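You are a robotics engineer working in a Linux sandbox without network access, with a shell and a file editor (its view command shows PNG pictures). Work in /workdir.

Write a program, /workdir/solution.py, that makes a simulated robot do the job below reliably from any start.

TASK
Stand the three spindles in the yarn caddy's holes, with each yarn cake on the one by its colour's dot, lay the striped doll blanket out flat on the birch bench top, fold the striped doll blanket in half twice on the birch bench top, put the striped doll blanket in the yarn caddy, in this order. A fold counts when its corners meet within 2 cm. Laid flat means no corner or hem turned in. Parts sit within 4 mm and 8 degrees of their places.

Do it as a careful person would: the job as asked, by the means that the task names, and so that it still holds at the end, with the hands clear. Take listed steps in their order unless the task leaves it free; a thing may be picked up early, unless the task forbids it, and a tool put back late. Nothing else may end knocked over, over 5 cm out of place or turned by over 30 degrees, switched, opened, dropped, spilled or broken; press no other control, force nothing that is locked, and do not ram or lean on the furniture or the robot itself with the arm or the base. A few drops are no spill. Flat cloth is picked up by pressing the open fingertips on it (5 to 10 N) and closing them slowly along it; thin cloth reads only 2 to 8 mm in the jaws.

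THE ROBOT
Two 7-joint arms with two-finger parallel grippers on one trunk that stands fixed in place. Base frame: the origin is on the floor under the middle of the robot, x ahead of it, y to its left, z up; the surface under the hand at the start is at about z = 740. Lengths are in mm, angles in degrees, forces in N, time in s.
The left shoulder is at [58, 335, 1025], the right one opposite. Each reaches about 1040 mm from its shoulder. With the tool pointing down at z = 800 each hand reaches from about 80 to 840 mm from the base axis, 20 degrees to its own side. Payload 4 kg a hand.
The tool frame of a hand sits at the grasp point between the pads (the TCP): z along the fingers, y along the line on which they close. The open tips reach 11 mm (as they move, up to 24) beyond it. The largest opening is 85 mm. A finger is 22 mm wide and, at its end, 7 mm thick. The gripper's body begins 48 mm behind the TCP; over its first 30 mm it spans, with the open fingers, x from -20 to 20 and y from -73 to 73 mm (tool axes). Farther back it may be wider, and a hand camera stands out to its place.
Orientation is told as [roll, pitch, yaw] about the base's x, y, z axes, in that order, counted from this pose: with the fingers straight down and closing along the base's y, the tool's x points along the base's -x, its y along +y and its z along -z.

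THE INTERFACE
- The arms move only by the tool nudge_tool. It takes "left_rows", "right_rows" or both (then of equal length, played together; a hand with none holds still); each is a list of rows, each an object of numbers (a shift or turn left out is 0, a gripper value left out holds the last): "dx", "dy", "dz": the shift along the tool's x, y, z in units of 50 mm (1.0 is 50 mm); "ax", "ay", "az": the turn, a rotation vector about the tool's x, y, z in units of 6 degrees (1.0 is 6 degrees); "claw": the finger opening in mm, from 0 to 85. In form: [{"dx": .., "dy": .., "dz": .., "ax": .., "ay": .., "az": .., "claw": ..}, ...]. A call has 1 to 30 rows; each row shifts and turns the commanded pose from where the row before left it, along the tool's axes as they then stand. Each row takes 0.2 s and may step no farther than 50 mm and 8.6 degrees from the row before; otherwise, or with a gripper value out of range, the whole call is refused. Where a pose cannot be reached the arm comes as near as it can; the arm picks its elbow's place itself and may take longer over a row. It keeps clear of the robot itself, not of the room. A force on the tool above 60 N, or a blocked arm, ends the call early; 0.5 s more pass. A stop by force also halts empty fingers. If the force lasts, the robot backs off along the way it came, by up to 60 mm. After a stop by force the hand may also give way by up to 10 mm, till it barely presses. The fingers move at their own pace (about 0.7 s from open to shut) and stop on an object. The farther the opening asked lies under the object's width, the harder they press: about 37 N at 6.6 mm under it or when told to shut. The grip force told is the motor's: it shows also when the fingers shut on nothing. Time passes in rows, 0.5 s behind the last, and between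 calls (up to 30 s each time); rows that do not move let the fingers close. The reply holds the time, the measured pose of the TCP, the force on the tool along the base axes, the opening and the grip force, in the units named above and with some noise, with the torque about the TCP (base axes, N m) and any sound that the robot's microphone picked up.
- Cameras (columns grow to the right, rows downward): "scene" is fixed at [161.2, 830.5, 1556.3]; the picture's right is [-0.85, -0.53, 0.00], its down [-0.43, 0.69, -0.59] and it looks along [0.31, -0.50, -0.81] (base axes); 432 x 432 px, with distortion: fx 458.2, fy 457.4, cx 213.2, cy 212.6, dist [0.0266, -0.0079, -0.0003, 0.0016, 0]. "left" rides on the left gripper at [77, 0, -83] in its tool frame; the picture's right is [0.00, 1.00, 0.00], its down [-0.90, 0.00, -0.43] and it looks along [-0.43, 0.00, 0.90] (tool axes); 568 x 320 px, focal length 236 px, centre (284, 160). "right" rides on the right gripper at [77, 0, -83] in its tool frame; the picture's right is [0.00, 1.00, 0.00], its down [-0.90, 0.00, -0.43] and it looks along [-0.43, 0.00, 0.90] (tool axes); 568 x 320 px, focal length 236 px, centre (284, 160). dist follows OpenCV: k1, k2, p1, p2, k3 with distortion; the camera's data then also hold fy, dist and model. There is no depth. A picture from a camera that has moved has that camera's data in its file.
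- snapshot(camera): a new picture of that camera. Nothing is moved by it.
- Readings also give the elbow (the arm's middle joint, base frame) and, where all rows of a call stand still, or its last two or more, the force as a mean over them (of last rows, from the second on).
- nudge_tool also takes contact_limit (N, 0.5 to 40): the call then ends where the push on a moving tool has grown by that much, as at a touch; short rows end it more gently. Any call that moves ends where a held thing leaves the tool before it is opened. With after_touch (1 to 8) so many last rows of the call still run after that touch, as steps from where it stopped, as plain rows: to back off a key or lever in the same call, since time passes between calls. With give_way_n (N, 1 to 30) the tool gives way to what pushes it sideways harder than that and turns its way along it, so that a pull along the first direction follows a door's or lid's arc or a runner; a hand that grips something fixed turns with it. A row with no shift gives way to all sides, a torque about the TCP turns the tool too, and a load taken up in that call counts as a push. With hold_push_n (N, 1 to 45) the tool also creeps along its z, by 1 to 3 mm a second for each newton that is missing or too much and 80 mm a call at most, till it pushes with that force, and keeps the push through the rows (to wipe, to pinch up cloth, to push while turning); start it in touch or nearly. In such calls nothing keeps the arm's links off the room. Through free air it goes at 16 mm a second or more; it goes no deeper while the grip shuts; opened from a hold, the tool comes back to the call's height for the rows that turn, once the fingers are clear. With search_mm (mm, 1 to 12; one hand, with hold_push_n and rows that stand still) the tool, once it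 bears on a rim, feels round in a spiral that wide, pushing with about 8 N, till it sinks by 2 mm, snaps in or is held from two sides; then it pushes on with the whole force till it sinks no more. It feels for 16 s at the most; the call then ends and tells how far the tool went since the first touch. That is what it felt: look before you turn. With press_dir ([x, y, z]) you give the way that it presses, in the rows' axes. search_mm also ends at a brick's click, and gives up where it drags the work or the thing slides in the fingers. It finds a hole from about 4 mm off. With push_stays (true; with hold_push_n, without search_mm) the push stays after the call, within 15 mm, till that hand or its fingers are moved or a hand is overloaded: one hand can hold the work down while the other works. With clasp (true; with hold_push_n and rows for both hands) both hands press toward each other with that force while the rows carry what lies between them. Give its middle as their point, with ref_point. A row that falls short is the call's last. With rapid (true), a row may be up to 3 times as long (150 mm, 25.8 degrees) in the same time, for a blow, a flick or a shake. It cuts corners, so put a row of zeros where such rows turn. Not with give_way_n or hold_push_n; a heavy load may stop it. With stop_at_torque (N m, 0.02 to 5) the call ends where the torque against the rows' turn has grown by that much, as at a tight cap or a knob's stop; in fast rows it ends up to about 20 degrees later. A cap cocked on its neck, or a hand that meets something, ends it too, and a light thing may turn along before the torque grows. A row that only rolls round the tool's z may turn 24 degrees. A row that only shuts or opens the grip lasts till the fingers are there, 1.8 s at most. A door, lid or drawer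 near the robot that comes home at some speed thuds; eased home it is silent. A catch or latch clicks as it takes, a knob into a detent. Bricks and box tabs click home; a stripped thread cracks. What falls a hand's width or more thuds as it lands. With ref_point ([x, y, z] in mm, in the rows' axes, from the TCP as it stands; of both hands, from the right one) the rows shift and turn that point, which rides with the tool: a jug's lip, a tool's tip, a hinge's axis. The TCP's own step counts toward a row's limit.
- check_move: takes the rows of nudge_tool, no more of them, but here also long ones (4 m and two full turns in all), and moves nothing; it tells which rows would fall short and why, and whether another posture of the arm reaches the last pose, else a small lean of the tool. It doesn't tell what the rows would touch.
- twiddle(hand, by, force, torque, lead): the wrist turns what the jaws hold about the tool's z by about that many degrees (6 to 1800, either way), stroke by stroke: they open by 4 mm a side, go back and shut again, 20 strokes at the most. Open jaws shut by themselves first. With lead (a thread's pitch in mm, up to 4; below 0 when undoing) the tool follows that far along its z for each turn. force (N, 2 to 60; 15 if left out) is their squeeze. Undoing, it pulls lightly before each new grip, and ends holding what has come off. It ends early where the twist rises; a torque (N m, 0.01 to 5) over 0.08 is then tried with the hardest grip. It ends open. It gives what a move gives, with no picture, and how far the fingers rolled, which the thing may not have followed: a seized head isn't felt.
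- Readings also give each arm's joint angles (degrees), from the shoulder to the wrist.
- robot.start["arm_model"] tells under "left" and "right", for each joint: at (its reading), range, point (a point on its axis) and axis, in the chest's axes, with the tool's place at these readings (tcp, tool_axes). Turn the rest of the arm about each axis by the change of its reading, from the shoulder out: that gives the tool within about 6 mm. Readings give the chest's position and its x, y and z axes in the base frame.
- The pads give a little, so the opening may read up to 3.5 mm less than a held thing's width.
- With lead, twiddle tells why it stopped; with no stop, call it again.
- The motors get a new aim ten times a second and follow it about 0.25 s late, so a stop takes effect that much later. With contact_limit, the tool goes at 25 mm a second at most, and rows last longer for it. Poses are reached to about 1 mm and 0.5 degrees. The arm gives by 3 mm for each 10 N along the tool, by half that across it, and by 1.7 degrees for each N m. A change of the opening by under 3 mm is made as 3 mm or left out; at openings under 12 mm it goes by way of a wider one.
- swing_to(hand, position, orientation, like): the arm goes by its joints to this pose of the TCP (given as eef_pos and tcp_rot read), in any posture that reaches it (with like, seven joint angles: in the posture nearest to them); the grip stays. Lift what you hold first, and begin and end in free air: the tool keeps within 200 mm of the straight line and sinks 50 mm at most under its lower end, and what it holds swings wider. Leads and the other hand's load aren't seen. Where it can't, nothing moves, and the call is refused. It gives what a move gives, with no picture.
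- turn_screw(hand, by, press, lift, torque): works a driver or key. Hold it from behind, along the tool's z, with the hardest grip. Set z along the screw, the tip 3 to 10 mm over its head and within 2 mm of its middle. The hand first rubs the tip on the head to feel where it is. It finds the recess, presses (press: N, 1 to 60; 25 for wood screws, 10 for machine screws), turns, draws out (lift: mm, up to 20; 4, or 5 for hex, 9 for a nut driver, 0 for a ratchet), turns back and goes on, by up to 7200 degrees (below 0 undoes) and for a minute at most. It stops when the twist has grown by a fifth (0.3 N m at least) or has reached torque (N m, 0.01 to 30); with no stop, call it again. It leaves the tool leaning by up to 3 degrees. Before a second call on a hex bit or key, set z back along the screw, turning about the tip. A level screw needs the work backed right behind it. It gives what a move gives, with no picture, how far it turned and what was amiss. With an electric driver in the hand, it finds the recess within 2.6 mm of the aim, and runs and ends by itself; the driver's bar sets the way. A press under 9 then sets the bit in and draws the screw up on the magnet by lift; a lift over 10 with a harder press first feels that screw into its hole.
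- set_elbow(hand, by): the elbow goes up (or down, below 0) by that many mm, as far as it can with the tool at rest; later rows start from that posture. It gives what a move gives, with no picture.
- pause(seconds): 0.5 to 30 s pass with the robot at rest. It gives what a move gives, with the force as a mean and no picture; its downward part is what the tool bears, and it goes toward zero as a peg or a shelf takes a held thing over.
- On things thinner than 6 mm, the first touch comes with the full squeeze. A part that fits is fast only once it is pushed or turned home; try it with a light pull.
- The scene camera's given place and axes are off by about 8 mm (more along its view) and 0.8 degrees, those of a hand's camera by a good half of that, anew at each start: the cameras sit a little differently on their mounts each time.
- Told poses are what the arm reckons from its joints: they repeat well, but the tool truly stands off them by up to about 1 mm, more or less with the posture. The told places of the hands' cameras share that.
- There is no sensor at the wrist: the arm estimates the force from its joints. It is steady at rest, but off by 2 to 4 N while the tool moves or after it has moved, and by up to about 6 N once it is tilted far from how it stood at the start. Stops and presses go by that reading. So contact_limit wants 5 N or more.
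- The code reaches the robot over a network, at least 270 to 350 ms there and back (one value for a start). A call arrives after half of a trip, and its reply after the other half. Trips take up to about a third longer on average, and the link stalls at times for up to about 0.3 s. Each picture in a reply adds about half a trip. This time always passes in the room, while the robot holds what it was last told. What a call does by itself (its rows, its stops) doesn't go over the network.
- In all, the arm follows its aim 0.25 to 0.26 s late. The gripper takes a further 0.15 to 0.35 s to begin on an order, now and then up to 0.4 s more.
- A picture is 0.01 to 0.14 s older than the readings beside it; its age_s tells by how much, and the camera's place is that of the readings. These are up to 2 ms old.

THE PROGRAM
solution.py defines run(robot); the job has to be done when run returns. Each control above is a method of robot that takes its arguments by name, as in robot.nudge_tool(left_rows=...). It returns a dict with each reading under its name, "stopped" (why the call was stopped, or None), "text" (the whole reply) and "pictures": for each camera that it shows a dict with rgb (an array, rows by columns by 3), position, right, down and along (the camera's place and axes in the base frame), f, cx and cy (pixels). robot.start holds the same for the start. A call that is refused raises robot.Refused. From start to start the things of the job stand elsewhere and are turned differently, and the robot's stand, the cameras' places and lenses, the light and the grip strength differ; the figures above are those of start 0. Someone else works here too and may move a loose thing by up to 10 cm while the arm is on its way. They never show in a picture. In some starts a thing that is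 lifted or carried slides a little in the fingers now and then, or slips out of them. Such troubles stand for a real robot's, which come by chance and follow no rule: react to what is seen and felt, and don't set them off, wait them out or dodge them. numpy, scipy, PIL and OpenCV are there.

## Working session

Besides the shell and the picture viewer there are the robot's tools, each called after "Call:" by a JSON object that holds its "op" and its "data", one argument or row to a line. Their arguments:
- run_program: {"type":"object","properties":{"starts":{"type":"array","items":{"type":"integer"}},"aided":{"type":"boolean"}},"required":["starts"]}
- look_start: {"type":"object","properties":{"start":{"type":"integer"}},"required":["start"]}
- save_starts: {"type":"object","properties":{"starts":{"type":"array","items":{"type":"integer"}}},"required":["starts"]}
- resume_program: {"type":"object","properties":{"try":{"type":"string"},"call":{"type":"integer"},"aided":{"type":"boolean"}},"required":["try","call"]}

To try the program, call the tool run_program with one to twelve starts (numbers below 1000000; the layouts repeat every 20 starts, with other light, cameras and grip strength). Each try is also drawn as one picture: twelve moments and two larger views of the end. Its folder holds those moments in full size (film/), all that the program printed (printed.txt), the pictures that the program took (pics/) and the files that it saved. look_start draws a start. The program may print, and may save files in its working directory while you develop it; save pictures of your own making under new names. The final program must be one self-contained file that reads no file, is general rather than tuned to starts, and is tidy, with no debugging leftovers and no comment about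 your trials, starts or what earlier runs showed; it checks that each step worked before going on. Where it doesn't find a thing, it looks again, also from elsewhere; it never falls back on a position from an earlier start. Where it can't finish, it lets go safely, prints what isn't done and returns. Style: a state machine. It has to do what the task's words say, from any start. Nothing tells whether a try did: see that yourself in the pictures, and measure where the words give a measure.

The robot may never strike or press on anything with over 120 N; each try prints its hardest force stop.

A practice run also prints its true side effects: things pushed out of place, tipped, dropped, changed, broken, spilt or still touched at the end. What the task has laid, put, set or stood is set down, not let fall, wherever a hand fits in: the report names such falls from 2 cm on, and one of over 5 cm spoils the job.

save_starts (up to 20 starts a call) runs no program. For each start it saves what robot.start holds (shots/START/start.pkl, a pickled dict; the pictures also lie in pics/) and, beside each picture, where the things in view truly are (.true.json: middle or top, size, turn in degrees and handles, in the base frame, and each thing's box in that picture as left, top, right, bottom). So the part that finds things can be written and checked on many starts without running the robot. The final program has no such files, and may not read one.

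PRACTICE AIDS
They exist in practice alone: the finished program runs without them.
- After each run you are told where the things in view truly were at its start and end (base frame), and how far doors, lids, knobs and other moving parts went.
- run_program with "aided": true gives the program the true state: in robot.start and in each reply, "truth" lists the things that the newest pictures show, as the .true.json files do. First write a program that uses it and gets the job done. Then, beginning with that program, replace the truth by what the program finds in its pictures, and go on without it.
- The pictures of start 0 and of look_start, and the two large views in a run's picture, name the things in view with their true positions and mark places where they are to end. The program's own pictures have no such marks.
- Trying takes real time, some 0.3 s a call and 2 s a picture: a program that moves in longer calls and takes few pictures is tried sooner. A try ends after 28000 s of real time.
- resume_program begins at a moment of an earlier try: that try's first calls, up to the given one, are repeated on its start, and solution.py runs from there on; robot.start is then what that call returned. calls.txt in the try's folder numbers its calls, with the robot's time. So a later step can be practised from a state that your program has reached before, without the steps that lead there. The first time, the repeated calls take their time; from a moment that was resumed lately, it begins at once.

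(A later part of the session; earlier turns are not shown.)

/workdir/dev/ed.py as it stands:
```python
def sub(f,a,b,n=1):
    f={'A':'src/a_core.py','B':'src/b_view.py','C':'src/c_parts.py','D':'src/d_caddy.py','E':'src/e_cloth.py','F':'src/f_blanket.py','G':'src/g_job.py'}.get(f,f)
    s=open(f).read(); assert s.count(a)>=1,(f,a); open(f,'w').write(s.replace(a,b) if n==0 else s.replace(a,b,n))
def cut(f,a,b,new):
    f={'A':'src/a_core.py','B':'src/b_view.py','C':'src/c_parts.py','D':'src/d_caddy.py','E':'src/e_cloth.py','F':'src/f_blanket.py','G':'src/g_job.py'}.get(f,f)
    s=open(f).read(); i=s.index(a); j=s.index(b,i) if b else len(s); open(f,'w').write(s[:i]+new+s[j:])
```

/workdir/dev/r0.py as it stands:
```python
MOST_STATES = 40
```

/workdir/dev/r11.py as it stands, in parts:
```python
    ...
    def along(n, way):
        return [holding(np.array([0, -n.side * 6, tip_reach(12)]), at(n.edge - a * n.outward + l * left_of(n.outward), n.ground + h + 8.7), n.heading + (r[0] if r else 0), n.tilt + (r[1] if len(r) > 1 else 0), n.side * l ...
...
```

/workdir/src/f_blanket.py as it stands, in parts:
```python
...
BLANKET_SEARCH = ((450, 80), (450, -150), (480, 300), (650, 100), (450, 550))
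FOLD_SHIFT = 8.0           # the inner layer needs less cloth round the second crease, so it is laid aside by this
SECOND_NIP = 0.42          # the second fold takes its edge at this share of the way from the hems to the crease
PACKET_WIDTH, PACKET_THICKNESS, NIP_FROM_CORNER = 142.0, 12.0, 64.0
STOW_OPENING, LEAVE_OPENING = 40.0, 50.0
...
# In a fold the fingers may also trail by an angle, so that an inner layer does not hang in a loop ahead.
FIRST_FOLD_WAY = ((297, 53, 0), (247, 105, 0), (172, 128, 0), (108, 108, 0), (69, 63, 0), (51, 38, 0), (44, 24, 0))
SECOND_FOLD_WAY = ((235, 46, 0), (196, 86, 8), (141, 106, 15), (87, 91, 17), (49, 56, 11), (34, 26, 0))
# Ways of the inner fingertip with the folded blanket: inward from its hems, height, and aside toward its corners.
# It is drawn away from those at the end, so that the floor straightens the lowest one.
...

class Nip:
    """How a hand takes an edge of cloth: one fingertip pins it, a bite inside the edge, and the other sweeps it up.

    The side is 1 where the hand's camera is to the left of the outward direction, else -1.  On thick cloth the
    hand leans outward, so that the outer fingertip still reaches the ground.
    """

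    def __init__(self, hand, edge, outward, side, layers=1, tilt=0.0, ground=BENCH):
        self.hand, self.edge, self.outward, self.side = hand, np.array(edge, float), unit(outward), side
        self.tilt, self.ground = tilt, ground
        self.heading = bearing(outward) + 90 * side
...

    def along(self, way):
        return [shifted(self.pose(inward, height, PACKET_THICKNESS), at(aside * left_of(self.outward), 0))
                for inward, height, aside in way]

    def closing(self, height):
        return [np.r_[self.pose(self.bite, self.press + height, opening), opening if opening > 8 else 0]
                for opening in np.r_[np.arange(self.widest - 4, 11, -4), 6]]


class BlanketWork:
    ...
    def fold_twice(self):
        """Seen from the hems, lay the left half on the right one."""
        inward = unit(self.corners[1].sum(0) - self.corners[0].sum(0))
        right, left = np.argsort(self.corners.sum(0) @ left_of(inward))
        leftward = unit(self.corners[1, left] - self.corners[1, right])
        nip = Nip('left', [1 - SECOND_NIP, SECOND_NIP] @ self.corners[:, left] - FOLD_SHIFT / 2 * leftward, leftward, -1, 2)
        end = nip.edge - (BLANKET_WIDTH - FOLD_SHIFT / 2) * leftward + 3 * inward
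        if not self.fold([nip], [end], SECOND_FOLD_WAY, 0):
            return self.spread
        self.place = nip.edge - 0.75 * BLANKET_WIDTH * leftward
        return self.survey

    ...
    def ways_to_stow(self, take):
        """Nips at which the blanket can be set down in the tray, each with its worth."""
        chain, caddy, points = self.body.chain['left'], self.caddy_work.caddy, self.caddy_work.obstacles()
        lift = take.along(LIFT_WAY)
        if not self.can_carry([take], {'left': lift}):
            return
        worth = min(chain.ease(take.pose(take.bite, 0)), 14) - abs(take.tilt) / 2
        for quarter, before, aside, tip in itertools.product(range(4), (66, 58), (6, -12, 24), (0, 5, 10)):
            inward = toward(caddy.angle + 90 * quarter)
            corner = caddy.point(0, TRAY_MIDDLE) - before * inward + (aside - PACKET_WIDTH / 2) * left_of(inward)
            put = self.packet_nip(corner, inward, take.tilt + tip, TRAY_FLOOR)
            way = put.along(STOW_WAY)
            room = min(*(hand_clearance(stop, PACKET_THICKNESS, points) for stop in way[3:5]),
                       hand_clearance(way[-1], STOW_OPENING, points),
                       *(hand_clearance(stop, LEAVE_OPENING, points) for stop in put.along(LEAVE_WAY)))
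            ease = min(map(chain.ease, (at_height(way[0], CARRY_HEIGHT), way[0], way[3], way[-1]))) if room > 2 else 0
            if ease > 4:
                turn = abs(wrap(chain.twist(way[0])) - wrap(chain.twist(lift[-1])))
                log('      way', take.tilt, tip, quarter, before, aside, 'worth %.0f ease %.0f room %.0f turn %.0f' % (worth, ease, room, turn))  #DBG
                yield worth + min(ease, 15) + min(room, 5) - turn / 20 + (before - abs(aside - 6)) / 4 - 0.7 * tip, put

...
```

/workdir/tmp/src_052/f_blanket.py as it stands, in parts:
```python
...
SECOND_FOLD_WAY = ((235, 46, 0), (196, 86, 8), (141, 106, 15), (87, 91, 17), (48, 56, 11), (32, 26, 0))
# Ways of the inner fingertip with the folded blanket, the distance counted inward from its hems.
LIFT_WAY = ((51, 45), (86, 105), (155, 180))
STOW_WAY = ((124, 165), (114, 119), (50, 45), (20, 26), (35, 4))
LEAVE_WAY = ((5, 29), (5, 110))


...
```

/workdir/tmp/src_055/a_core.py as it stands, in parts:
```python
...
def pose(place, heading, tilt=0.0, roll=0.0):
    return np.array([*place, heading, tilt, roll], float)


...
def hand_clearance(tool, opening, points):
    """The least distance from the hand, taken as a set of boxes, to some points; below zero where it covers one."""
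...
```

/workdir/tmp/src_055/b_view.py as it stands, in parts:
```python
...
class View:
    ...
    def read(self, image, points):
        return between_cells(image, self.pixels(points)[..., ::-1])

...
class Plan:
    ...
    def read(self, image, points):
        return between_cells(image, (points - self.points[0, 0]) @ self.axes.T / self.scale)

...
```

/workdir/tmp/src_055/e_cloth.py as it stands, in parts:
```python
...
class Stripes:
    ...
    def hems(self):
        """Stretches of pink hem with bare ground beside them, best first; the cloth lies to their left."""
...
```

```bash
cd /workdir; cp -r src tmp/src_062; cat > /tmp/e1.py <<'EOF'
exec(open('dev/ed.py').read())
sub('F','FOLD_SHIFT = 8.0 ','FOLD_SHIFT = 5.5 ')
sub('F','(69, 63, 0), (51, 38, 0), (44, 24, 0))','(71, 63, 0), (53, 38, 0), (46, 24, 0))')
sub('F','(49, 56, 11), (34, 26, 0))','(52, 56, 11), (37, 26, 0))')
cut('F','# Ways of the inner fingertip with the folded blanket','\n\nclass Nip','''# Ways of the inner fingertip with the folded blanket, the distance counted inward from its hems.
LIFT_WAY = ((51, 45), (86, 105), (155, 180))
STOW_WAY = ((124, 165), (114, 119), (60, 50), (33, 22))
LEAVE_WAY = ((5, 40), (5, 110))
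''')
cut('F','    def along(self, way):','    def closing','''    def along(self, way):
        return [self.pose(inward, height, PACKET_THICKNESS) for inward, height in way]

''')
sub('F','* leftward + 3 * inward','* leftward + 5 * inward')
sub('F','''            room = min(*(hand_clearance(stop, PACKET_THICKNESS, points) for stop in way[3:5]),
                       hand_clearance(way[-1], STOW_OPENING, points),''','''            room = min(hand_clearance(way[-2], PACKET_THICKNESS, points), hand_clearance(way[-1], STOW_OPENING, points),''')
sub('F','way[0], way[3], way[-1])))','way[0], way[-1])))')
sub('F','(66, 58), (6, -12, 24)','(64, 56), (6, -12, 24)')
EOF
python3 /tmp/e1.py; cat src/a_core.py
```

```text
"""Set up the yarn caddy, then spread, fold and stow the doll blanket.

Lengths are in mm and angles in degrees, in the robot's base frame.  A pose is
[x, y, z, heading, tilt, roll]: the heading is the side on which the hand's camera
sits, the tilt swings the fingers from straight down toward the heading, and the
roll swings them to the left of it.
"""
import contextlib
import functools
import itertools
import math

import cv2
import numpy as np
from scipy import ndimage
from scipy.optimize import least_squares
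from scipy.spatial.transform import Rotation

HANDS = ('left', 'right')
BENCH = 740.0
SHORT = 'out of reach'
UP = np.array([0.0, 0.0, 1.0])
FINGERS_DOWN = np.diag([1.0, -1.0, -1.0])
TOLD_ZERO = np.diag([-1.0, 1.0, -1.0])
WRIST_BEHIND_TCP = 310.0
WALL_MARGIN = 85.0
CAMERA_PLACE = np.array([77.0, 0.0, -83.0])
CAMERA_AXES = np.array([[0.0, 1.0, 0.0], [-0.9026, 0.0, -0.4305], [-0.4305, 0.0, 0.9026]]).T
# A hand as a set of balls: place in the tool's frame, and radius.
HAND_BALLS = np.array([(0, 0, -260, 46), (0, 0, -210, 46), (0, 0, -160, 46), (50, 0, -142, 36), (-8, 0, -105, 46),
                       (72, 0, -95, 28), (0, 45, -60, 25), (0, -45, -60, 25), (0, 0, -55, 28), (0, 0, 0, 20)], float)


class Setback(Exception):
    """A step has not worked; the job looks again and goes on from what it finds."""


# ---------------------------------------------------------------- geometry

def norm(vector):
    return float(np.linalg.norm(vector))


def unit(vector):
    return np.asarray(vector, float) / norm(vector)


def toward(angle):
    return np.array([math.cos(math.radians(angle)), math.sin(math.radians(angle))])


def bearing(vector):
    return math.degrees(math.atan2(vector[1], vector[0]))


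def left_of(vector):
    return np.array([-vector[1], vector[0]])


def wrap(angle):
    return (angle + 180.0) % 360.0 - 180.0


def at(point, z):
    return np.array([point[0], point[1], z], float)


def pose(place, heading, tilt=0.0, roll=0.0):
    return np.array([*place, heading, tilt, roll], float)


def shifted(old, by):
    return old + np.r_[by, 0.0, 0.0, 0.0]


def at_height(old, z):
    return np.r_[old[:2], z, old[3:]]


def axes_of(tool):
    return Rotation.from_euler('ZXY', [tool[3], tool[5], -tool[4]], degrees=True).as_matrix() @ FINGERS_DOWN


def pose_from(place, axes):
    heading, roll, tilt = Rotation.from_matrix(axes @ FINGERS_DOWN).as_euler('ZXY', degrees=True)
    return pose(place, heading, -tilt, roll)


def holding(offset, place, heading, tilt=0.0, roll=0.0):
    """The pose that brings a point, given in the tool's frame, to a place."""
    turned = pose(place, heading, tilt, roll)
    return shifted(turned, -axes_of(turned) @ offset)


def tip_reach(opening):
    """How far the fingertips stand beyond the TCP."""
    return float(np.interp(opening, [0, 20, 40, 50, 60, 70, 85], [24, 23.7, 22, 20.5, 18.5, 16, 11]))


def gap_to_segment(points, start, end):
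    along = end - start
    share = np.clip((points - start) @ along / max(along @ along, 1e-9), 0, 1)
    return np.linalg.norm(points - start - share[..., None] * along, axis=-1)


def hand_clearance(tool, opening, points):
    """The least distance from the hand, taken as a set of boxes, to some points; below zero where it covers one."""
    inner, tip = opening / 2, tip_reach(opening)
    boxes = np.array([(-11, 11, inner, inner + 9, tip - 38, tip),          # pads
                      (-17, 17, inner, inner + 34, tip - 65, tip - 38),    # knuckles
                      (-20, 20, 0, 68, -85, -42),                          # links
                      (-53, 40, 0, 30, -125, -75),                         # palm
                      (40, 98, 0, 18, -115, -74),                          # camera
                      (-42, 82, 0, 46, -170, -115),
                      (-46, 46, 0, 46, -330, -170)], float)                # wrist
    local = (points - tool[:3]) @ axes_of(tool)
    local[:, 1] = abs(local[:, 1])
    outside = np.maximum(boxes[:, None, 0::2] - local, local - boxes[:, None, 1::2])
    return float((np.linalg.norm(np.maximum(outside, 0), axis=-1) + np.minimum(outside.max(-1), 0)).min())


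# ---------------------------------------------------------------- the arms

class Chain:
    """Kinematics of one arm, from the model that the robot tells."""

    def __init__(self, model, chest):
        self.at = np.array(model['at'], float)
        self.low, self.high = np.array(model['range'], float).T
        self.point = np.array(model['point'], float) + chest
        self.axis = np.array([unit(axis) for axis in model['axis']])
        self.cross = [np.cross(np.eye(3), axis) for axis in self.axis]
        self.tcp = np.array(model['tcp'], float) + chest
        self.tool = np.array(model['tool_axes'], float).T
        self.base = self.point[0, :2]
        self.wall = math.inf

    def forward(self, joints):
        turn, shift = np.eye(3), np.zeros(3)
        points, axes = [], []
        for point, axis, cross, angle in zip(self.point, self.axis, self.cross, np.radians(joints - self.at)):
            points.append(turn @ point + shift)
            axes.append(turn @ axis)
            own = np.eye(3) + math.sin(angle) * cross + (1 - math.cos(angle)) * cross @ cross
            shift = shift + turn @ (point - own @ point)
            turn = turn @ own
        return turn @ self.tcp + shift, turn @ self.tool, np.array(points), np.array(axes)

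    def wrist(self, tool):
        """Where the wrist stands, seen from above and from the arm's base."""
        return (tool[:3] - WRIST_BEHIND_TCP * axes_of(tool)[:, 2])[:2] - self.base

    def twist(self, tool):
        """The heading counted from straight outward; the last joint ends near half a turn."""
        return tool[3] - bearing(self.wrist(tool))

    def off_wall(self, tool):
        """What hand and wrist have to spare toward the wall on the left."""
        return self.wall - WALL_MARGIN - max(tool[1], self.base[1] + self.wrist(tool)[1])

    def solve(self, tool):
        """Joint angles for a pose, with the elbow high and clear of the limits; None if there are none."""
        wanted = axes_of(tool)
        mirror = math.copysign(1, self.base[1])
        joints = np.array([-mirror * bearing(self.wrist(tool)), 25, 0, 95, 0, 60, -mirror * wrap(self.twist(tool))])
        joints = np.clip(joints, self.low + 10, self.high - 10)
        for count in range(40):
            place, now, points, axes = self.forward(joints)
            error = np.r_[(tool[:3] - place) / 300, Rotation.from_matrix(wanted @ now.T).as_rotvec()]
            jacobian = np.vstack([np.cross(axes, place - points).T / 300, axes.T])
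            inverse = jacobian.T @ np.linalg.inv(jacobian @ jacobian.T + 1e-3 * np.eye(6))
            step = inverse @ error
            if count < 32:
                wish = 0.6 * (np.maximum(self.low + 15 - joints, 0) - np.maximum(joints - self.high + 15, 0))
                wish[2] -= 0.5 * joints[2]
                step += (np.eye(7) - inverse @ jacobian) @ np.radians(wish)
            step *= min(1, 0.5 / (np.abs(step).max() + 1e-9))
            joints = np.clip(joints + np.degrees(step), self.low, self.high)
            if np.abs(step).max() < 5e-3 and np.abs(error).max() < 3e-3:
                break
        return joints if np.abs(error).max() < 5e-3 else None

    def ease(self, tool):
        """Degrees to spare at the tightest joint; below zero where the pose is out of reach."""
        joints = self.solve(tool) if self.off_wall(tool) > 0 else None
        if joints is None:
            return -30.0
        spare = np.minimum(joints - self.low, self.high - joints)
        spare[3] = min(spare[3], joints[3] - 15)
        spare[5] = min(spare[5], joints[5] - 5)
        return float(min(spare.min(), 40 - abs(joints[2]) / 2))

    def balls(self, tool):
        """The arm in a pose that it reaches, as a set of balls: place and radius."""
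        points = self.forward(self.solve(tool))[2]
        links = np.vstack([np.linspace(points[1], points[3], 9), np.linspace(points[3], points[5], 8)])
        return np.vstack([np.c_[links, np.full(len(links), 52.0)],
                          np.c_[tool[:3] + HAND_BALLS[:, :3] @ axes_of(tool).T, HAND_BALLS[:, 3]]])


class Body:
    """Moves the hands by absolute poses and keeps the newest reading."""

    def __init__(self, robot):
        self.robot = robot
        self.reading = robot.start
        chest = np.array(robot.start['chest position'], float)
        self.chain = {hand: Chain(robot.start['arm_model'][hand], chest) for hand in HANDS}
        self.aim = {hand: self.unwound(hand, self.measured(hand)) for hand in HANDS}

    def told(self, hand, name):
        return np.array(self.reading[f'{hand}_{name}'], float)

    def opening(self, hand):
        return float(self.told(hand, 'opening'))

    def measured(self, hand):
        axes = Rotation.from_euler('xyz', self.told(hand, 'tcp_rot'), degrees=True).as_matrix() @ TOLD_ZERO
        return pose_from(self.told(hand, 'eef_pos'), axes)

    def unwound(self, hand, tool):
        """The same pose, its heading counted so that the wrist need not pass its end."""
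        twist = self.chain[hand].twist(tool)
        return tool + np.array([0, 0, 0, wrap(twist) - twist, 0, 0])

    def follow(self, hand):
        """Take the measured pose as the commanded one."""
        now = self.measured(hand)
        now[3] = self.aim[hand][3] + wrap(now[3] - self.aim[hand][3])
        self.aim[hand] = now

    def move(self, ways, pace=40.0, **options):
        """Lead hands through lists of poses, each with an opening as its seventh number if that changes.

        Returns why the robot stopped early, or None.
        """
        rows = {hand: [] for hand in ways}
        for stops in zip(*ways.values()):
            legs = {}
            for hand, stop in zip(ways, stops):
                legs[hand] = np.array(stop[:6]) - self.aim[hand]
                legs[hand][3] = wrap(legs[hand][3])
            count = max(1, *(math.ceil(max(norm(leg[:3]) / pace, abs(leg[3:]).sum() / 8.4)) for leg in legs.values()))
            for (hand, leg), stop in zip(legs.items(), stops):
                for _ in range(count):
                    rows[hand].append(row_between(self.aim[hand], self.aim[hand] + leg / count, *stop[6:]))
                    self.aim[hand] = self.aim[hand] + leg / count
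        stopped = None
        for first in range(0, len(rows[hand]), 30):
            self.reading = self.robot.nudge_tool(**{f'{hand}_rows': rows[hand][first:first + 30] for hand in ways},
                                                 **options)
            stopped = self.reading['stopped'] or (SHORT if SHORT in self.reading['text'] else None)
            if stopped:
                for hand in ways:
                    self.follow(hand)
                break
        return stopped

    def can_follow(self, ways):
        """Whether the hands can go through lists of poses together, clear of their joints' ends and of each other."""
        for hand, way in ways.items():
            twists = np.array([self.chain[hand].twist(stop) for stop in way])
            twists = wrap(twists[0]) + np.r_[0, np.cumsum(wrap(np.diff(twists)))]
            if abs(twists).max() > 168 or any(self.chain[hand].ease(stop) < 4 for stop in way):
                return False
        for stops in zip(*ways.values()) if len(ways) > 1 else ():
            one, other = (self.chain[hand].balls(stop) for hand, stop in zip(ways, stops))
            if (np.linalg.norm(one[:, None, :3] - other[:, :3], axis=-1) - one[:, 3:] - other[:, 3]).min() < 15:
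                return False
        return True

    def go(self, hand, *stops, **options):
        """Move one hand through free air."""
        self.go_both({hand: stops}, **options)

    def go_both(self, ways, **options):
        stopped = self.move(ways, **options)
        if stopped:
            raise Setback(f'a move ended early: {stopped}')

    def grip(self, opening, *hands):
        self.move({hand: [np.r_[self.aim[hand], opening]] for hand in hands})

    def route(self, hand, goal, height):
        """A way up to a height, round the arm's base and the wrist's end, and down to the goal."""
        chain, start = self.chain[hand], self.aim[hand]
        twists = chain.twist(start), wrap(chain.twist(goal))
        turn = twists[1] - twists[0]
        if abs(twists[1]) > 172 and abs(turn) > 180:
            turn = wrap(turn)
        ends = [np.array([norm(chain.wrist(tool)), bearing(chain.wrist(tool)), max(tool[2], height), *tool[4:6]])
                for tool in (start, goal)]
        count = max(1, math.ceil(max(norm(goal[:2] - start[:2]) / 80, abs(turn) / 15, abs(goal[4] - start[4]) / 15)))
        way = [at_height(start, height)] if start[2] < height else []
        for share in np.linspace(0, 1, count + 1)[1:]:
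            radius, side, z, tilt, roll = ends[0] + share * (ends[1] - ends[0])
            tool = pose([0, 0, z], side + twists[0] + share * turn, tilt, roll)
            tool[:2] = chain.base + radius * toward(side) + WRIST_BEHIND_TCP * axes_of(tool)[:2, 2]
            tool[1] += min(0, chain.off_wall(tool))
            way.append(tool)
        return way + ([goal[:6]] if goal[2] < height else [])

    def travel(self, hand, goal, height=900.0, opening=None, pace=40.0):
        """Cross the bench at a height; where the arm gets stuck on the way, it goes by its joints instead."""
        way = self.route(hand, goal, height)
        stopped = self.move({hand: way if opening is None else [np.r_[stop, opening] for stop in way]}, pace)
        if stopped == SHORT:
            self.move({hand: [at_height(self.aim[hand], max(self.aim[hand][2], height + 60))]})
            self.swing(hand, at_height(goal, max(goal[2], height + 60)))
            self.go(hand, goal)
        elif stopped:
            raise Setback(f'a move ended early: {stopped}')
        self.raise_elbow(hand)

    def swing(self, hand, goal):
        joints = self.chain[hand].solve(goal)
        if joints is None:
            raise Setback('a pose is out of reach')
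        turn = Rotation.from_matrix(axes_of(goal) @ TOLD_ZERO).as_euler('xyz', degrees=True)
        try:
            self.reading = self.robot.swing_to(hand=hand, position=goal[:3].tolist(), orientation=turn.tolist(),
                                               like=joints.tolist())
        except self.robot.Refused as refusal:
            raise Setback(f'the arm finds no way: {refusal}')
        self.aim[hand] = self.unwound(hand, self.measured(hand) if self.reading['stopped'] else goal)

    def raise_elbow(self, hand, play=60.0):
        """Bring an elbow that has drifted aside back up."""
        joints = self.chain[hand].solve(self.aim[hand])
        if joints is not None:
            rise = self.chain[hand].forward(joints)[2][3, 2] - self.told(hand, 'elbow')[2]
            if rise > play:
                self.reading = self.robot.set_elbow(hand=hand, by=float(rise + 10))

    def parked(self, hand):
        """A high pose near the arm's base, out of the other hand's way."""
        side = {'left': 0, 'right': -30}[hand]
        return pose(at(self.chain[hand].base + 270 * toward(side), 1080), side)

    def park(self, hand):
        if norm((self.aim[hand] - self.parked(hand))[:3]) > 20:
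            self.travel(hand, self.parked(hand), opening=85)

    def rise(self, hand, by):
        self.move({hand: [shifted(self.aim[hand], by * UP)]})

    def feel_in(self, hand, direction):
        """Press what is held on a rim and feel round till it sinks."""
        press = (direction @ axes_of(self.aim[hand])).tolist()
        self.reading = self.robot.nudge_tool(**{f'{hand}_rows': [{}] * 5}, hold_push_n=10, search_mm=5, press_dir=press)
        self.follow(hand)

    def settle(self, hand, goal):
        """Take out what the arm has missed of a pose."""
        self.follow(hand)
        self.go(hand, goal)


def row_between(start, end, opening=None):
    axes = axes_of(start)
    shift = axes.T @ (end[:3] - start[:3]) / 50
    turn = Rotation.from_matrix(axes.T @ axes_of(end)).as_rotvec(degrees=True) / 6
    row = dict(zip(('dx', 'dy', 'dz', 'ax', 'ay', 'az'), np.r_[shift, turn].tolist()))
    return row if opening is None else dict(row, claw=float(opening))
```

```bash
cd /workdir; cat dev/sp.py; grep -n "TRAY" src/b_view.py src/c_parts.py src/d_caddy.py | head -20; grep -h "^REL" runs/06[0-2]_*/log.txt | cut -c1-170
```

```text
exec(open('/workdir/dev/off.py').read())
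import re
lay={}
for d in sorted(glob.glob('/workdir/runs/0[345]*_start*')):
    try: L=open(d+'/log.txt').read()
    except: continue
    m=re.search(r'^caddy \[(.*?)\] (\S+)',L,re.M); w=re.search(r'^wall (\S+)',L,re.M); q=re.search(r'^SHAPE 3 (.*)',L,re.M)
    if m and w and q and d>'/workdir/runs/044': lay[int(d.split('start')[1])%20]=(np.array(m.group(1).split(),float),float(m.group(2)),float(w.group(1)),np.array(json.loads(q.group(1)),float).reshape(2,2,2))
class R: pass
for k in sorted(lay):
    r=R(); r.start=pickle.load(open('/workdir/shots/%d/start.pkl'%k,'rb'))
    body=Body(r); eyes=Eyes(body); cw=CaddyWork(body,eyes); bw=BlanketWork(body,eyes,cw)
    o,a,w,c=lay[k]; cw.caddy=Caddy(o,a,('pink','cream','blue')); cw.spindle_in=[True]*3; cw.cake_on=[True]*3; body.chain['left'].wall=w
    inward=unit(c[1].sum(0)-c[0].sum(0)); corner=min(c[0],key=lambda p:p@left_of(inward))
    rows=[]
    def log(*a): rows.append(a)
    takes=[bw.packet_nip(corner,inward,tilt,BENCH) for tilt in (0,-4,-8,-12)]
    plans=[w for t in takes for w,put in bw.ways_to_stow(t)]
    print(k,corner,round(a),len(plans),plans and rows[int(np.argmax(plans))][1:])
src/b_view.py:132:BLOCK_TOP, RIM_TOP, TRAY_FLOOR = 770.0, 772.0, 746.0
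src/b_view.py:134:CADDY_HALF_WIDTH, WALL, BLOCK_END, TRAY_START, TRAY_END = 128.0, 8.0, 47.0, -49.0, -275.0
src/b_view.py:135:TRAY_MIDDLE = (TRAY_START + TRAY_END) / 2
src/b_view.py:162:        return np.max([abs(x) - CADDY_HALF_WIDTH, y - BLOCK_END, TRAY_END - WALL - y], axis=0)
src/b_view.py:165:        return (self.beyond(points) < -WALL / 2) & (self.own(points)[..., 1] < TRAY_START + WALL / 2)
src/b_view.py:170:        return BLOCK_TOP if self.own(point)[1] > TRAY_START else TRAY_FLOOR
src/b_view.py:174:        x, y = np.meshgrid(np.linspace(-CADDY_HALF_WIDTH, CADDY_HALF_WIDTH, 33), np.linspace(TRAY_END - WALL, BLOCK_END, 42))
src/b_view.py:175:        keep = (abs(x) > CADDY_HALF_WIDTH - WALL - 1) | (y < TRAY_END + 1) | (y > TRAY_START - 3)
src/b_view.py:181:                         ((TRAY_START, BLOCK_TOP), (-32, BLOCK_TOP + 42), (35, BLOCK_TOP + 42), (35, BLOCK_TOP))])
src/c_parts.py:49:    level, hits = TRAY_FLOOR + SPINDLE_RADIUS, []
src/c_parts.py:93:    level = TRAY_FLOOR + CAKE_HEIGHT
src/d_caddy.py:124:            view = self.eyes.look_at(HAND, at(before.point(0, -125), TRAY_FLOOR), 390)
src/d_caddy.py:147:                view = self.eyes.look_at(HAND, at(middle, TRAY_FLOOR), 360, (-90, 90)[(count + self.setbacks) % 2])
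REL NOPUSH 0 before [[6, -1, 3], [-1, 1, 9], [2, 0, 14], [6, 5, 19]] 8 85.2
REL NOPUSH 0 after [[9, -3, 3], [2, -14, 4], [8, -14, 10], [7, -4, 21]] 13 50.4
REL HIGH 0 before [[6, -1, 3], [-1, 1, 9], [2, 0, 14], [6, 5, 19]] 8 85.2
REL HIGH 0 after [[-2, -3, 3], [-5, -13, 6], [2, -14, 10], [8, -9, 18]] 13 50.4
REL SWING 0 before [[6, -1, 3], [-1, 1, 9], [2, 0, 14], [6, 5, 19]] 8 85.2
REL SWING 0 after [[6, -3, 3], [-5, -13, 4], [4, -16, 10], [1, -5, 20]] 15 50.0
```

```bash
cd /workdir; sed -i 's/(64, 56), (6, -12, 24)/(68, 60), (6, -12, 24)/' src/f_blanket.py; time python3 dev/sp.py; sh dev/mk.sh r0.py
```

```text
0 [354. -26.] 91 162 (-4, 0, 0, 68, 6, 'worth 12 ease 32 room 18 turn 23')
1 [335. -63.] 64 151 (-4, 0, 0, 68, 6, 'worth 12 ease 30 room 18 turn 8')
2 [317.  27.] 156 20 (-12, 0, 3, 60, -12, 'worth 8 ease 33 room 2 turn 4')
3 [ 346. -105.] 108 216 (0, 0, 0, 68, 6, 'worth 14 ease 39 room 18 turn 51')
4 [350. -70.] 125 90 (0, 0, 0, 68, 6, 'worth 14 ease 26 room 18 turn 57')
5 [ 342. -116.] 67 213 (0, 0, 0, 68, 6, 'worth 14 ease 24 room 18 turn 16')
6 [336.  10.] 163 70 (-12, 0, 1, 68, 6, 'worth 8 ease 18 room 12 turn 157')
7 [341. -25.] -158 69 (-4, 0, 1, 68, 6, 'worth 12 ease 26 room 13 turn 196')
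8 [ 354. -109.] 93 216 (0, 0, 0, 68, 6, 'worth 14 ease 40 room 18 turn 37')
9 [ 334. -100.] -176 144 (0, 0, 0, 68, 6, 'worth 14 ease 27 room 18 turn 116')
10 [343. -98.] -132 82 (0, 0, 0, 68, 6, 'worth 14 ease 20 room 18 turn 145')
11 [340. -99.] -90 137 (-4, 0, 2, 68, 6, 'worth 12 ease 16 room 18 turn 34')
12 [362. -56.] 32 144 (0, 0, 1, 68, 6, 'worth 14 ease 39 room 13 turn 53')
13 [346. -33.] -19 109 (-4, 0, 1, 68, 6, 'worth 12 ease 24 room 13 turn 16')
14 [352. -91.] -16 140 (0, 0, 1, 68, 6, 'worth 14 ease 19 room 13 turn 21')
15 [ 349. -104.] 165 152 (0, 0, 0, 68, 6, 'worth 14 ease 15 room 18 turn 97')
16 [339. -75.] 57 192 (0, 0, 0, 68, 6, 'worth 14 ease 19 room 18 turn 4')
17 [341. -15.] -21 101 (-4, 0, 1, 68, 6, 'worth 12 ease 20 room 13 turn 11')
18 [ 348. -114.] -90 145 (0, 0, 2, 68, 6, 'worth 14 ease 20 room 18 turn 32')
19 [344. -72.] -90 109 (-4, 0, 2, 68, 6, 'worth 12 ease 22 room 18 turn 37')
real	1m57.180s
user	1m33.369s
sys	0m0.279s
```

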